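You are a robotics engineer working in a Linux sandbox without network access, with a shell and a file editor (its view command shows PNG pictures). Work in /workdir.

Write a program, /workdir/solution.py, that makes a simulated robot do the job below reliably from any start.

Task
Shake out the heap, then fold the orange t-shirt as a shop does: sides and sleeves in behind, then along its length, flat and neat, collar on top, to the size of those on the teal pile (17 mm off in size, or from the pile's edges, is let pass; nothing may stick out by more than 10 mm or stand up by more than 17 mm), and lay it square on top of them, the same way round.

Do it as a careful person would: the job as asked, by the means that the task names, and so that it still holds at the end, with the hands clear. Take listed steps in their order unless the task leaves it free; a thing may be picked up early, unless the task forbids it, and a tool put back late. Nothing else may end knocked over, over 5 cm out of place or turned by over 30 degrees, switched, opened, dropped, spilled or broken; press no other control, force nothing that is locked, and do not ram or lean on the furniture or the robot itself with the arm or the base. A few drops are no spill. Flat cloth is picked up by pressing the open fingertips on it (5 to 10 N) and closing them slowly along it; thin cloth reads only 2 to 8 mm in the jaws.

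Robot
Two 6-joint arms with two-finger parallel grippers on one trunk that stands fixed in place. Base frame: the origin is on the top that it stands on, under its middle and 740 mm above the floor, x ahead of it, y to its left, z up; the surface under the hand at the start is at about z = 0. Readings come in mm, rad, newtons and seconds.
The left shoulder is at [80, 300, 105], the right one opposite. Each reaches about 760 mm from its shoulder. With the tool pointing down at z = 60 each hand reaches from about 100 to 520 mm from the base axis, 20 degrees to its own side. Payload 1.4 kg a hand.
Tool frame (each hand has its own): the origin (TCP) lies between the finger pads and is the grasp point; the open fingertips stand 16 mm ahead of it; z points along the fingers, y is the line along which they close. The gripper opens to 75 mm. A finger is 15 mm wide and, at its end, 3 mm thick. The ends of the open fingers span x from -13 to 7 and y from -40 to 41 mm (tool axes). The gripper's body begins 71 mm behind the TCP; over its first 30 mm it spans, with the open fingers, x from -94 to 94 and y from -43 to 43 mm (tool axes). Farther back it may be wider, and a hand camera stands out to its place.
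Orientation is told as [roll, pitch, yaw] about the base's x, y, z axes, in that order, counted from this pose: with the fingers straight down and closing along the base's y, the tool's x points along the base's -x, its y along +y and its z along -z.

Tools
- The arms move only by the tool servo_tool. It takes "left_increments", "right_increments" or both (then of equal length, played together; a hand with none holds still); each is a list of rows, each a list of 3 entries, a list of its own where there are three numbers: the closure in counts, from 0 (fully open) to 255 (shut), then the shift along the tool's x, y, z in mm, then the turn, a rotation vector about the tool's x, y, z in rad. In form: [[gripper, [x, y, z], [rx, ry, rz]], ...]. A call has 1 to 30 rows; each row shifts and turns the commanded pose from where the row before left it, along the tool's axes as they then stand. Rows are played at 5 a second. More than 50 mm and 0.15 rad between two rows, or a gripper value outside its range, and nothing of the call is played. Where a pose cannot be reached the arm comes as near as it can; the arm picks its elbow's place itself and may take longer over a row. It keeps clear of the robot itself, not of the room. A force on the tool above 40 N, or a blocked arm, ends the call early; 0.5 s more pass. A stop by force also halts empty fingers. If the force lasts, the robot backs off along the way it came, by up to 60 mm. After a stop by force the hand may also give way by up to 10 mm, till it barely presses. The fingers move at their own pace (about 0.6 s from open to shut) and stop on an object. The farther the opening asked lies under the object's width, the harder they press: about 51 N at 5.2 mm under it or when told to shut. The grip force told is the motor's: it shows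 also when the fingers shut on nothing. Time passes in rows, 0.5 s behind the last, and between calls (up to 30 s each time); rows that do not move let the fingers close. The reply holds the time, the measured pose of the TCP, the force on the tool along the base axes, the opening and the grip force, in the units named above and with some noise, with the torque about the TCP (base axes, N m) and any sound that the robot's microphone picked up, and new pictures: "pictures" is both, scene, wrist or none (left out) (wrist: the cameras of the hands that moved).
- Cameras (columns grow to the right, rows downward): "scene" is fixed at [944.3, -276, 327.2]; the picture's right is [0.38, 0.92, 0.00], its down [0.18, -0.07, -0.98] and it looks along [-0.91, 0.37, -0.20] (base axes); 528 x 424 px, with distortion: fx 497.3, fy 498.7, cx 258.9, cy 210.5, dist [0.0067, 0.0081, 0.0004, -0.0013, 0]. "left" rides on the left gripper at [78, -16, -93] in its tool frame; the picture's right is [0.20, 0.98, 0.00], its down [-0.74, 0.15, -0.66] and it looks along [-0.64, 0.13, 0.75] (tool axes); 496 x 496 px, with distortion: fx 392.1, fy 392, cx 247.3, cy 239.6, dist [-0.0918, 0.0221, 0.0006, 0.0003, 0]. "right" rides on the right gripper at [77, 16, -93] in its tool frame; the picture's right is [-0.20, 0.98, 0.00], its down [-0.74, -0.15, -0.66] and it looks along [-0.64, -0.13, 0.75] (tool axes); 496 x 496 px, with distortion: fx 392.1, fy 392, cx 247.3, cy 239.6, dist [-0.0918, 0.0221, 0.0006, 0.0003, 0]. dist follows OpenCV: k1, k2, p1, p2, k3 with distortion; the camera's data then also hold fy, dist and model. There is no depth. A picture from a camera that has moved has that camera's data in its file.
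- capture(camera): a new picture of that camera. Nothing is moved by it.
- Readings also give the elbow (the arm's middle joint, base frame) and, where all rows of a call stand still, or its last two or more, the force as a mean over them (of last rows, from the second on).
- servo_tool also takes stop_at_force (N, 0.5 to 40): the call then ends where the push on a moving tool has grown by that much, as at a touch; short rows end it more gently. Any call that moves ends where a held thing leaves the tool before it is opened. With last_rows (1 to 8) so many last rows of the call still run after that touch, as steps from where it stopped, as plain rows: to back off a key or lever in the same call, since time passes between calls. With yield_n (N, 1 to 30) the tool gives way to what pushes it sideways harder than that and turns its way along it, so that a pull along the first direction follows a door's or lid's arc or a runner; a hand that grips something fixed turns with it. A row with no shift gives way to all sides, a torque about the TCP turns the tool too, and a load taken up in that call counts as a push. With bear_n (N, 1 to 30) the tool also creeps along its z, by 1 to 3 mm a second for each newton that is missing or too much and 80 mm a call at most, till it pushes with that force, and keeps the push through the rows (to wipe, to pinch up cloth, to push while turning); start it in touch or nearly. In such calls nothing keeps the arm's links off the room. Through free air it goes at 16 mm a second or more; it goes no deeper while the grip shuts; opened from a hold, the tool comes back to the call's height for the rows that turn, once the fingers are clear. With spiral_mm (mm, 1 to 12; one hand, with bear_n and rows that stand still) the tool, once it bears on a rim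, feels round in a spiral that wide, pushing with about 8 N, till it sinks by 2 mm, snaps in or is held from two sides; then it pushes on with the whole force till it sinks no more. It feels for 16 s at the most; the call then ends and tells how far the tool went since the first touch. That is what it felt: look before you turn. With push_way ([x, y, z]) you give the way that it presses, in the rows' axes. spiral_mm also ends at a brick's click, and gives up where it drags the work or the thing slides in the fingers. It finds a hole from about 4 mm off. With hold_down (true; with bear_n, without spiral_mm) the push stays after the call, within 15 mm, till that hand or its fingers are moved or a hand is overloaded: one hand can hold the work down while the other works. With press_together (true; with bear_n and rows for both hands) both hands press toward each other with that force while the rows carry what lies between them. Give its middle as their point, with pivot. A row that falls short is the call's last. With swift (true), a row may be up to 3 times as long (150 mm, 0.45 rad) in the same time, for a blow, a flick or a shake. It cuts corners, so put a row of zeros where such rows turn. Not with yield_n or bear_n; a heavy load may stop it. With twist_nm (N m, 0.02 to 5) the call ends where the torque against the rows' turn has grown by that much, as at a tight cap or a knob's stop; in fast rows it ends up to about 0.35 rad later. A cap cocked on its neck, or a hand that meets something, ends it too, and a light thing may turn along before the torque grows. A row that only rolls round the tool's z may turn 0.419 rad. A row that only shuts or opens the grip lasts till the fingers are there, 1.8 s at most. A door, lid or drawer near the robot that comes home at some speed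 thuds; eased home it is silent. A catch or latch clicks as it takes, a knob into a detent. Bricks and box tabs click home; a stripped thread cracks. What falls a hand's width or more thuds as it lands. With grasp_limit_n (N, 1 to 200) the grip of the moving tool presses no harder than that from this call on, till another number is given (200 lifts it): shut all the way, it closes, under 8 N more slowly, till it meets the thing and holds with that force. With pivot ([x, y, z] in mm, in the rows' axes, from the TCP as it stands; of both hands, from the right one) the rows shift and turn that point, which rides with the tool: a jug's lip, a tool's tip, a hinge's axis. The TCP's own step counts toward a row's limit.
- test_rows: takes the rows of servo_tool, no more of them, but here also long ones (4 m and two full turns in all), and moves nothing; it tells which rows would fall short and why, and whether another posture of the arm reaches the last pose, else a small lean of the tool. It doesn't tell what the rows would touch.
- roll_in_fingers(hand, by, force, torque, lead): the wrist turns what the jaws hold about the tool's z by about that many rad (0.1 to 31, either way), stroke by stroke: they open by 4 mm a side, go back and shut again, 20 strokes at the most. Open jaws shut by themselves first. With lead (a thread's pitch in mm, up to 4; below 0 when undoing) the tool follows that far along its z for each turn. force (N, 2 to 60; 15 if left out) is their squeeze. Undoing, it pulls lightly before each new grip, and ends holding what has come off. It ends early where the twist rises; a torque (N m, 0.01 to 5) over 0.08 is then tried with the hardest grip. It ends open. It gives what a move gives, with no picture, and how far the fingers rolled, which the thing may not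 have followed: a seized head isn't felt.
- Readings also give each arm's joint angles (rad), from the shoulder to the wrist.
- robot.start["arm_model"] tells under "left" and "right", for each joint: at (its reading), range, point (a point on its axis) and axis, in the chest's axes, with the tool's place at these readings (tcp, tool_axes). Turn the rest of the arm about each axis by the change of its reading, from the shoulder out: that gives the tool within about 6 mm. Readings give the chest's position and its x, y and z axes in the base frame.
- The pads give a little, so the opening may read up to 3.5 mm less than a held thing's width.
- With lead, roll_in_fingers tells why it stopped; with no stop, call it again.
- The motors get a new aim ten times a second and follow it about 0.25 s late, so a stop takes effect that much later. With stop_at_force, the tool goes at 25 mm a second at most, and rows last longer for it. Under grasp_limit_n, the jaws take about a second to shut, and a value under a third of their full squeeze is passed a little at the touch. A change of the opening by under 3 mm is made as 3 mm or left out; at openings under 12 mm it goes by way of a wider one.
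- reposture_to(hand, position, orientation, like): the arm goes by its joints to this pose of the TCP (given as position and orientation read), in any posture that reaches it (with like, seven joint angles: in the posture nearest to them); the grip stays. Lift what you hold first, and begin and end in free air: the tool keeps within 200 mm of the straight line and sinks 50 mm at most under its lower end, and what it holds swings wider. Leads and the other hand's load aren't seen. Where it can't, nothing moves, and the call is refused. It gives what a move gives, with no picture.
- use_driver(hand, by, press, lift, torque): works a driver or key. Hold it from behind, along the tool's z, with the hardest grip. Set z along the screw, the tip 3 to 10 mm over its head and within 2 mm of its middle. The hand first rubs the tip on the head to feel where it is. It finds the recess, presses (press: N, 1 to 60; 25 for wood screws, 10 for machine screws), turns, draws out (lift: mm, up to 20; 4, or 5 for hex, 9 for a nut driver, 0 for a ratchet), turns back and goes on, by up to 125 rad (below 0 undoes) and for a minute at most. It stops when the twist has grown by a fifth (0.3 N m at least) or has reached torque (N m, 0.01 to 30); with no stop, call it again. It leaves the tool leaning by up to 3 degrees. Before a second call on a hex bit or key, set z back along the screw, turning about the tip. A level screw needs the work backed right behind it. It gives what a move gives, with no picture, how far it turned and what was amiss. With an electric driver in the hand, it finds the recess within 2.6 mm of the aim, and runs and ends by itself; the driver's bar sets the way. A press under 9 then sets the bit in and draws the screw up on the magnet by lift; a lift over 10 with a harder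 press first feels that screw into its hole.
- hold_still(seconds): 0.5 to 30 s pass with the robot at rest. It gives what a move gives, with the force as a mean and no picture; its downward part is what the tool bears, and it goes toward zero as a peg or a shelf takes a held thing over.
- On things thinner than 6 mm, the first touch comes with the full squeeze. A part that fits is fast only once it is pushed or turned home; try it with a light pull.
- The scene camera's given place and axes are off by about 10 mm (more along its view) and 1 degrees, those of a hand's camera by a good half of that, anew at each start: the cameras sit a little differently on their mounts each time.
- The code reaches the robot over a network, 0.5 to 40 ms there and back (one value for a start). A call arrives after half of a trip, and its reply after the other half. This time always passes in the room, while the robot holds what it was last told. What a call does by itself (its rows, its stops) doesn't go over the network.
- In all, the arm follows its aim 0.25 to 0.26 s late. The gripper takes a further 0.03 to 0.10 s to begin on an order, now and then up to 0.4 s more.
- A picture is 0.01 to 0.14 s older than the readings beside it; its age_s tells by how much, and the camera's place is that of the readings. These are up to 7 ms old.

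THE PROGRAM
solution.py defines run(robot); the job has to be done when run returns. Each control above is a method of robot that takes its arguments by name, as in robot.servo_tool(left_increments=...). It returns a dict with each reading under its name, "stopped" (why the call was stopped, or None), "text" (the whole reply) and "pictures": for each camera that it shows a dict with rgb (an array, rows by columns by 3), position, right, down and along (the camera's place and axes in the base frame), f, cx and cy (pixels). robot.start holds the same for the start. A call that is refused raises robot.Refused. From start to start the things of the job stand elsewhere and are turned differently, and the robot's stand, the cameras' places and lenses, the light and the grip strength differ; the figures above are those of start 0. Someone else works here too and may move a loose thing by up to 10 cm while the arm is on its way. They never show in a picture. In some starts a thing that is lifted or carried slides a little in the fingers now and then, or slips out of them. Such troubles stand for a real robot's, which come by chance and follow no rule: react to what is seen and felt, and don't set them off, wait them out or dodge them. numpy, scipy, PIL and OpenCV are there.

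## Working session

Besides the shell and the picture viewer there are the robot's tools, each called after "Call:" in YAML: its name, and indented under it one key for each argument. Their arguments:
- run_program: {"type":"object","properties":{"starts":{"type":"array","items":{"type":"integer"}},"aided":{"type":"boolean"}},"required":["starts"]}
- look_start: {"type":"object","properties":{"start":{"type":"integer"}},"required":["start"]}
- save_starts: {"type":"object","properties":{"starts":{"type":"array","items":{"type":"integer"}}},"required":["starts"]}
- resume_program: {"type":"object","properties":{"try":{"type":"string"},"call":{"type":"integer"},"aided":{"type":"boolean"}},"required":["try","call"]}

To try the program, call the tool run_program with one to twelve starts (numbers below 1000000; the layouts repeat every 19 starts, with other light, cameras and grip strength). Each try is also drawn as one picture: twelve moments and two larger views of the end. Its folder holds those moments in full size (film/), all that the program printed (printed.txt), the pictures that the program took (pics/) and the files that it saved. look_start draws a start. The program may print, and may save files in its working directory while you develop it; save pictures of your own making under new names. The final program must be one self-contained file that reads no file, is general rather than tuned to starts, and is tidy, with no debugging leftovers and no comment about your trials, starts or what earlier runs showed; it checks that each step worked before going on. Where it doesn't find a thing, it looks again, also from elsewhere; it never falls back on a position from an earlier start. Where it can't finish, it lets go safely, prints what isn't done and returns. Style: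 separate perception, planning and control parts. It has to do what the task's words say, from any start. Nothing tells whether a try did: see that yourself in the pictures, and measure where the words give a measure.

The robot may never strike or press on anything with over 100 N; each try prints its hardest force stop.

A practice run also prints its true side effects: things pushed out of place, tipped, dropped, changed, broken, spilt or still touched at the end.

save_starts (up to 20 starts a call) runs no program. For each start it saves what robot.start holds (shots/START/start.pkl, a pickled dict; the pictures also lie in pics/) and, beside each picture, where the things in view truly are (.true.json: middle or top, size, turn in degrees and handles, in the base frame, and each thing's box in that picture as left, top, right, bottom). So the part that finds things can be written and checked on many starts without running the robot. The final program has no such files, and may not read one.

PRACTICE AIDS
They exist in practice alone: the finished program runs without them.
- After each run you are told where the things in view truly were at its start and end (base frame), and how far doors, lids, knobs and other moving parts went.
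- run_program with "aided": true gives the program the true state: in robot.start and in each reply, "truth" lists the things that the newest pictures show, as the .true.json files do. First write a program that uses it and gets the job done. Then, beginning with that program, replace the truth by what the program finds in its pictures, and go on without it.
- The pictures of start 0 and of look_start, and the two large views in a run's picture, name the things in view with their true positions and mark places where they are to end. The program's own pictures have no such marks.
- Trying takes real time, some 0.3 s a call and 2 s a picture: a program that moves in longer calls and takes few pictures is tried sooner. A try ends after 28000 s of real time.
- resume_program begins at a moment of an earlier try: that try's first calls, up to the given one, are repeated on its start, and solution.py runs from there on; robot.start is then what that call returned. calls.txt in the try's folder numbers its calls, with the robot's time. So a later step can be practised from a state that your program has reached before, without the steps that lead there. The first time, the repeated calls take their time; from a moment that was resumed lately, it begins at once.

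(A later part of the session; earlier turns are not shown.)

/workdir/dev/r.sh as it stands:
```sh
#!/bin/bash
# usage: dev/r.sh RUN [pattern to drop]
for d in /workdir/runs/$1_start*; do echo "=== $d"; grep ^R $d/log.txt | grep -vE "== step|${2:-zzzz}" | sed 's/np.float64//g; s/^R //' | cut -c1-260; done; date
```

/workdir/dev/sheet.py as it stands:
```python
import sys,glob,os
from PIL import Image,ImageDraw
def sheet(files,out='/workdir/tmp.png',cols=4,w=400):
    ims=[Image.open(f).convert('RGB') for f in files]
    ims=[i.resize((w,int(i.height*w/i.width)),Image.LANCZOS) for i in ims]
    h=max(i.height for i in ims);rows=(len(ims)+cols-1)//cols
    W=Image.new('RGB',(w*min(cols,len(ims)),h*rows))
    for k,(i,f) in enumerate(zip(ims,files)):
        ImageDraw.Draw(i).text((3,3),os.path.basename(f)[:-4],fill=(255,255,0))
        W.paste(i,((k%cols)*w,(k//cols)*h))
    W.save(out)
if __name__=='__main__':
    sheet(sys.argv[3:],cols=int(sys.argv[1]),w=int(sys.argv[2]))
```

View /workdir/tmp2.png

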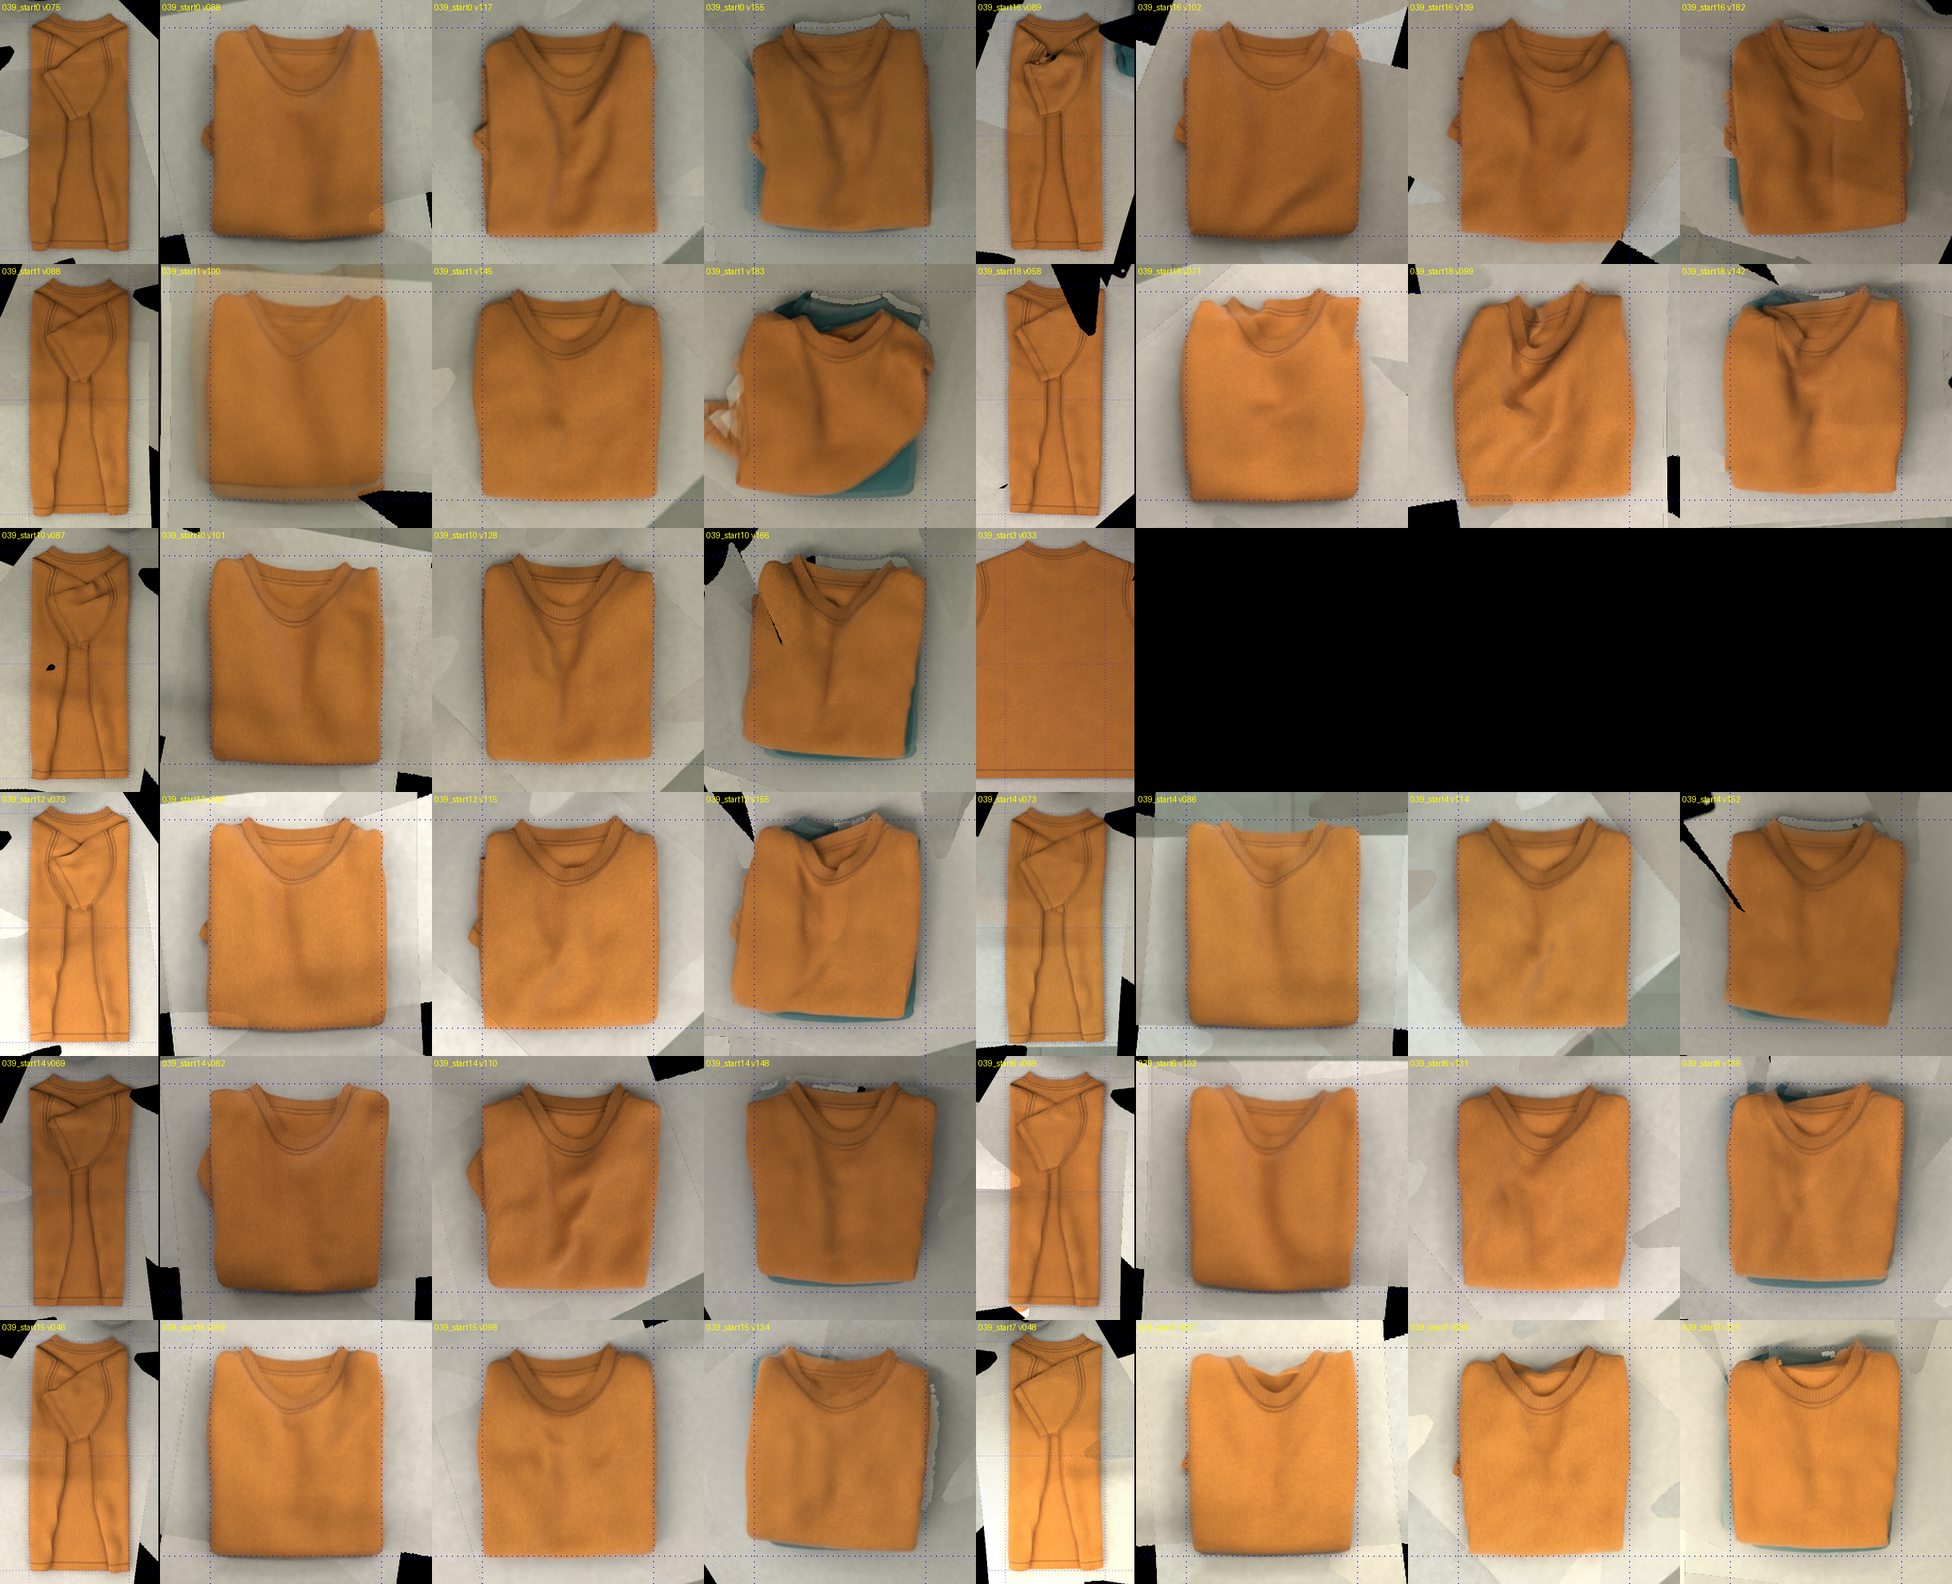

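```bash
cd /workdir && python3 - <<'EOF'
import json,glob
f=sorted(glob.glob('shots/0/pics/*.true.json'))[0]; print(open(f).read()[:2500])
EOF
ls runs/039_start7/pics | tail -8; dev/r.sh 039 "height|FINAL" | awk '/start1$|start3$/{p=1} /start10|start4/{p=0} p' | cut -c1-200
```

```text
{"time_s": 0.0, "things": [{"name": "orange t-shirt", "centre": [287.0, 12.0, 2.0], "corners": [[547.0, 129.0, 2.0], [225.0, 282.0, 3.0], [124.0, -212.0, 3.0], [481.0, -197.0, 2.0]], "top_z": 8.0, "own_corners": [[547.0, 129.0, 2.0], [481.0, -197.0, 2.0], [124.0, -212.0, 3.0], [225.0, 282.0, 3.0]], "lies_open": 1.0, "neck": [88.0, 53.0, 2.0]}, {"name": "folded teal t-shirt", "centre": [335.0, 462.0, 31.0], "size": [189.0, 229.0, 21.0], "yaw": 76.0, "tilt": 0, "foot_top_z": [21.0, 42.0], "box": [333, -25, 513, 267]}, {"name": "folded teal t-shirt", "centre": [326.0, 462.0, 10.0], "size": [189.0, 229.0, 21.0], "yaw": 74.0, "tilt": 0, "foot_top_z": [-2.0, 22.0], "box": [320, -25, 479, 165]}]}
153_left.json
153_left.png
154_left.json
154_left.png
155_left.json
155_left.png
156_left.json
156_left.png
=== /workdir/runs/039_start1
calibrated (101,-96,0.05) 0.31
pile 31 (360,359,-0.30) 215x176 [([0.0, -1.0], -0.8), ([-9.0, -5.0], -3.8)]
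shirt 36 (101,-95,0.05) [] 
  shirt own [[433, 166, 2], [432, -168, 2], [85, -252, 3], [87, 252, 3]] neck [-2.  1.] top 8.0 open 1.0
slide 36 (318,-84,0.05) -> (318,-4,0.05) {'left': ([177.0, 126.0], 1.6), 'right': ([-142.0, 126.0], 1.6)}
  plan ['slide', 'slide_to'] 4 ['right']
shirt 49 (101,-19,0.03) [] 
  shirt own [[430, 168, 2], [433, -165, 2], [86, -251, 2], [87, 253, 2]] neck [-1.  1.] top 7.0 open 1.0
  plan ['fold_side', 'run'] 9 ['right']
  sleeve [-1.  1.] 0.0 0.94
  pinch 55 [75.1, 5.1]
  plan ['fold_side', 'run'] 9 []
  sleeve [-1.  1.] 0.0 0.94
  pinch 73 [2.7, 75.1]
shirt 88 (98,-17,0.03) [-1, 1] [(-86, 91), (-89, 93), (-89, 92), (-91, 92), (-91, 90), (-91, 90), (-85, 90)]
  shirt own [[422, 68, 7], [420, -75, 6], [91, 59, 5], [91, -55, 17]] neck [3. 3.] top 26.0 open 0.54
strip (310,-10,0.02) 436x182
  plan ['fold_in_half', 'run'] 19 []
  nip 93 True [3.7, 2.7]
packet 100 (439,-8,3.20) 225x196
  packet own [[-72, -65, 6], [-67, 77, 5], [-15, 50, 18], [2, -82, 19]] neck [-104.    5.] top 42.0 open 0.29
packet 109 (436,-7,3.19) 223x196
  packet own [[-73, -66, 6], [-70, 77, 5], [-17, 50, 12], [1, -83, 15]] neck [-106.    1.] top 36.0 open 0.29
slide 109 (436,-7,3.19) -> (406,-37,5.67) {'right': ([0.0, 0.0], (1.4))}
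  plan ['slide', 'slide_to'] 3 ['right']
packet 120 (412,-30,5.54) 223x196
  packet own [[-69, -68, 6], [-72, 72, 5], [-19, 48, 12], [3, -86, 17]] neck [-105.   -1.] top 37.0 open 0.29
pile 124 (356,360,-0.30) 221x177 [([5.0, -0.0], -1.0), ([-4.0, -5.0], -4.0)]
packet 129 (412,-31,5.54) 224x196
  packet own [[-69, -68, 6], [-72, 72, 5], [-19, 49, 12], [4, -85, 17]] neck [-105.   -2.] top 37.0 open 0.29
  plan ['lay_on_pile', 'run'] 24 []
  scoop 134 True [3.4, 7.8] {'left': (0.8000000000000002), 'right': (1.1102230246251565e-16)}
pile 140 (356,360,-0.30) 220x177 [([4.0, -1.0], -0.7), ([-4.0, -6.0], -3.7)]
packet 145 (408,-31,5.54) 226x202
  packet own [[-67, -69, 6], [-63, 72, 5], [-14, 46, 17], [5, -87, 22]] neck [-105.   -1.] top 36.0 open 0.3
  plan ['lay_on_pile', 'run'] 30 []
  scoop 150 True [3.7, 8.2] {'left': (0.8000000000000002), 'right': (1.1102230246251565e-16)}
  final own [[-41, -97, 42], [31, -156, 10], [-23, -2, 43], [-2, -95, 69]] neck [-72. -10.] top 82.0 open 0.28
TROUBLE Trouble('the shirt does not lie square') 
=== /workdir/runs/039_start3
calibrated (260,-504,0.79) 0.32
pile 29 (252,53,0.75) 215x176 [([1.0, 4.0], -1.0), ([-9.0, 4.0], -3.0)]
shirt 33 (258,-502,0.79) [] 
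  shirt own [[434, 167, 2], [433, -166, 2], [87, -252, 3], [87, 254, 3]] neck [-1.  1.] top 10.0 open 1.0
  plan ['fold_side', 'run'] 7 ['right']
  sleeve [-2. 12.] 0.0 0.87
  pinch 38 [75.0, 4.2]
TROUBLE Trouble('the arms cannot reach') 
```

```bash
cd /workdir && sed -n '/== step 2/,$p' runs/039_start3/log.txt | cut -c1-200; ls runs/039_start3/pics/*.png | tail -14; python3 dev/sheet.py 4 480 $(ls runs/039_start3/pics/*_right.png | tail -8) $(ls runs/039_start1/pics/*_left.png | awk -F/ '$4>"145"' | head -8); sed -n '/R   nip 93/,/R packet 109/p' runs/039_start1/log.txt | cut -c1-200
```

```text
R == step 2 folding in a side and its sleeve at call 33 t 71 real 148
R   plan ['fold_side', 'run'] 7 ['right']
  [34] travel<look_from<take_sleeve_over t=99.1 real=162 r aim[ 491.5 -585.3   56.8] off[ 0.6 -1.4  1.4] z[ -6 -44 -89] F[ 1.6 -0.4  1.2] e=0.67 w=75.0 
R   sleeve [-2. 12.] 0.0 0.87
  [35] move<descend<pinch           t=100.6 real=164 r aim[ 488.8 -579.9   16. ] off[-0.2 -0.2  5.1] z[ -3 -27 -96] F[-0.7  0.9  0.1] e=0.73 w=29.2 
  [36] move<pinch<take_sleeve_over  t=101.3 real=165 r aim[ 489.  -579.8    2. ] off[0.5 2.  4.4] z[ -2 -21 -98] F[-4.2  0.6 -0.3] e=0.70 w=29.2 
  [37] move<pinch<take_sleeve_over  t=102.2 real=170 r aim[ 483.6 -567.2  -29.1] off[ 6.5 -8.9 31.5] z[ -3 -19 -98] F[-2.   0.8  6.6] e=0.68 w=29.3 
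  [38] move<pinch<take_sleeve_over  t=104.1 real=182 r aim[ 462.2 -565.4  -24.9] off[18.6 -9.9 25.9] z[   4   -6 -100] F[0.9 0.8 7.1] e=0.80 w=4.2 
R   pinch 38 [75.0, 4.2]
  [39] follow<take_sleeve_over<fold_side t=108.0 real=210 r aim[ 306.3 -421.7   14. ] off[3.4 1.4 2.1] z[ 11 -62 -78] F[0.3 0.3 1.8] e=2.15 w=4.0 
  [40] let_go<take_sleeve_over<fold_side t=109.1 real=218 r aim[ 306.3 -421.7   14. ] off[2.7 0.6 2.6] z[ 10 -63 -77] F[ 0.7  0.2 -0.1] e=2.15 w=33.9 
  [41] follow<let_go<take_sleeve_over t=110.8 real=228 r aim[ 299.7 -392.5   79. ] off[-3.9  0.1 -5.2] z[  9 -62 -78] F[-1.  -0.1 -0.8] e=2.02 w=34.0 
  [42] travel<look_from<look_at     t=115.5 real=232 r aim[ 293.8 -396.6  276.4] off[ 2.2 -2.2 -4.8] z[ 57  -3 -82] F[ 0.2  0.6 -0.5] e=1.75 w=75.0 
  [43] travel<look_from<look_at     t=117.1 real=234 r aim[ 445.9 -270.1  279.1] off[-1.8  5.1  2.6] z[ 46  29 -84] F[-0.5  0.   0.5] e=1.22 w=75.0 
  [44] travel<pat<press_side        t=120.0 real=237 r aim[ 599.2 -260.8   48. ] off[-4.6  0.6  0.2] z[ 43   4 -90] F[3.7 0.4 0.4] e=0.60 w=19.7 
  [48] pat<press_side<fold_side     t=141.9 real=366 r aim[ 363.5 -384.1   48. ] off[-1.2 -1.3 -6. ] z[   0    0 -100] F[-0.8  0.  -0.8] e=1.55 w=19.7 
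R == step 3 folding in a side and its sleeve at call 48 t 142 real 366
  [49] travel<park<prepare          t=144.2 real=374 r aim[ 282.3 -421.5  206.9] off[ 0.4 -6.4 -3.6] z[ 35 -18 -92] F[-1.   0.7 -1. ] e=1.61 w=74.8 
R TROUBLE Trouble('the arms cannot reach') 
runs/039_start3/pics/036_right.png
runs/039_start3/pics/037_right.png
runs/039_start3/pics/038_right.png
runs/039_start3/pics/039_right.png
runs/039_start3/pics/041_right.png
runs/039_start3/pics/042_right.png
runs/039_start3/pics/043_right.png
runs/039_start3/pics/044_right.png
runs/039_start3/pics/052_right.png
runs/039_start3/pics/052_scene.png
runs/039_start3/pics/053_right.png
runs/039_start3/pics/053_scene.png
runs/039_start3/pics/054_right.png
runs/039_start3/pics/055_right.png
R   nip 93 True [3.7, 2.7]
  [95] move<fold_in_half<run        t=249.7 real=864 l aim[509.  77.  26.] off[-0.9 -1.3  4.1] z[  1 -91 -41] F[-3.8 -1.   0.1] e=1.22 w=3.4 
  [95] move<fold_in_half<run        t=249.7 real=864 r aim[510.9 -87.8  26. ] off[0.2 3.3 9.2] z[ -2  92 -40] F[-1.7  0.4  1. ] e=0.81 w=2.7 
  [96] move<slip_out<fold_in_half   t=252.5 real=878 l aim[508.2 121.6 113.9] off[-0.4 -2.1 -8.5] z[  3 -91 -41] F[ 1.6  0.5 -0.1] e=1.03 w=25.5 
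  [96] move<slip_out<fold_in_half   t=252.5 real=878 r aim[ 511.6 -132.5  113.9] off[-0.3  1.1 -3.3] z[  4  91 -41] F[0.2 0.4 0.1] e=0.62 w=25.5 
  [97] travel<park<look_at          t=254.3 real=881 l aim[283.4 405.5 197. ] off[ 2.7 -1.1  2.7] z[ 26  10 -96] F[0.3 0.  0.8] e=1.59 w=75.1 
  [98] travel<look_from<look_at     t=256.9 real=884 r aim[372.9 -33.7 280.6] off[ 2.7 -0.6 -3. ] z[ 23  48 -85] F[-1.5 -0.8 -1. ] e=1.12 w=74.8 
  [99] travel<look_from<look_at     t=258.1 real=886 r aim[367.7 -33.8 280.6] off[ 2.8  0.  -1.5] z[ 22  48 -85] F[ 0.2 -0.1 -0.5] e=1.13 w=74.8 
   match (460,0,3.23) 0.86 0.99
  [100] travel<look_from<look_at     t=259.2 real=888 r aim[388.4 -27.6 280.9] off[-2.9  0.6  4.2] z[ 24  49 -84] F[-0.7  0.2  0.3] e=1.04 w=74.8 
R packet 100 (439,-8,3.20) 225x196
R   packet own [[-72, -65, 6], [-67, 77, 5], [-15, 50, 18], [2, -82, 19]] neck [-104.    5.] top 42.0 open 0.29
  [101] travel<park<pat              t=262.0 real=891 r aim[ 279.9 -417.5  205.3] off[3.9 1.3 2.5] z[ 33 -16 -93] F[ 0.1 -0.3  0.7] e=1.58 w=74.8 
  [102] travel<pat<fold_in_half      t=264.2 real=894 l aim[465.4  51.5  63. ] off[ 0.3 -3.1  1.8] z[ 13  -8 -99] F[-1.2  0.6 -2. ] e=0.58 w=20.1 
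  [104] pat<fold_in_half<run         t=277.2 real=986 l aim[392.2 -68.8  63. ] off[ 1.7 -2.7 -4.1] z[ 14 -15 -98] F[-0.2  0.9  0.2] e=0.45 w=20.1 
  [105] travel<park<look_at          t=279.8 real=990 l aim[283.4 405.5 197. ] off[3.4 2.1 1. ] z[ 25  11 -96] F[0.3 0.6 0.5] e=1.59 w=74.8 
  [106] travel<look_from<look_at     t=282.5 real=994 r aim[373.  -34.2 280.6] off[-4.3 -2.5 -0.7] z[ 24  47 -85] F[-0.9 -1.3 -1.1] e=1.15 w=74.8 
  [107] travel<look_from<look_at     t=283.6 real=996 r aim[368.9 -34.4 280.6] off[-0.4 -1.5 -1.5] z[ 23  47 -85] F[0.9 1.1 0.7] e=1.16 w=74.8 
   match (435,-10,3.20) 0.91 0.84
  [108] travel<park<look_at          t=286.1 real=999 r aim[ 279.9 -417.5  205.3] off[3.5 1.1 2.4] z[ 33 -16 -93] F[1.1 0.  1.8] e=1.58 w=74.8 
  [109] travel<look_from<look_at     t=288.8 real=1003 l aim[394.7  18.4 277.1] off[0.1 1.7 1.5] z[ 17 -48 -86] F[-0.6  0.5  0. ] e=0.99 w=74.8 
R packet 109 (436,-7,3.19) 223x196
```

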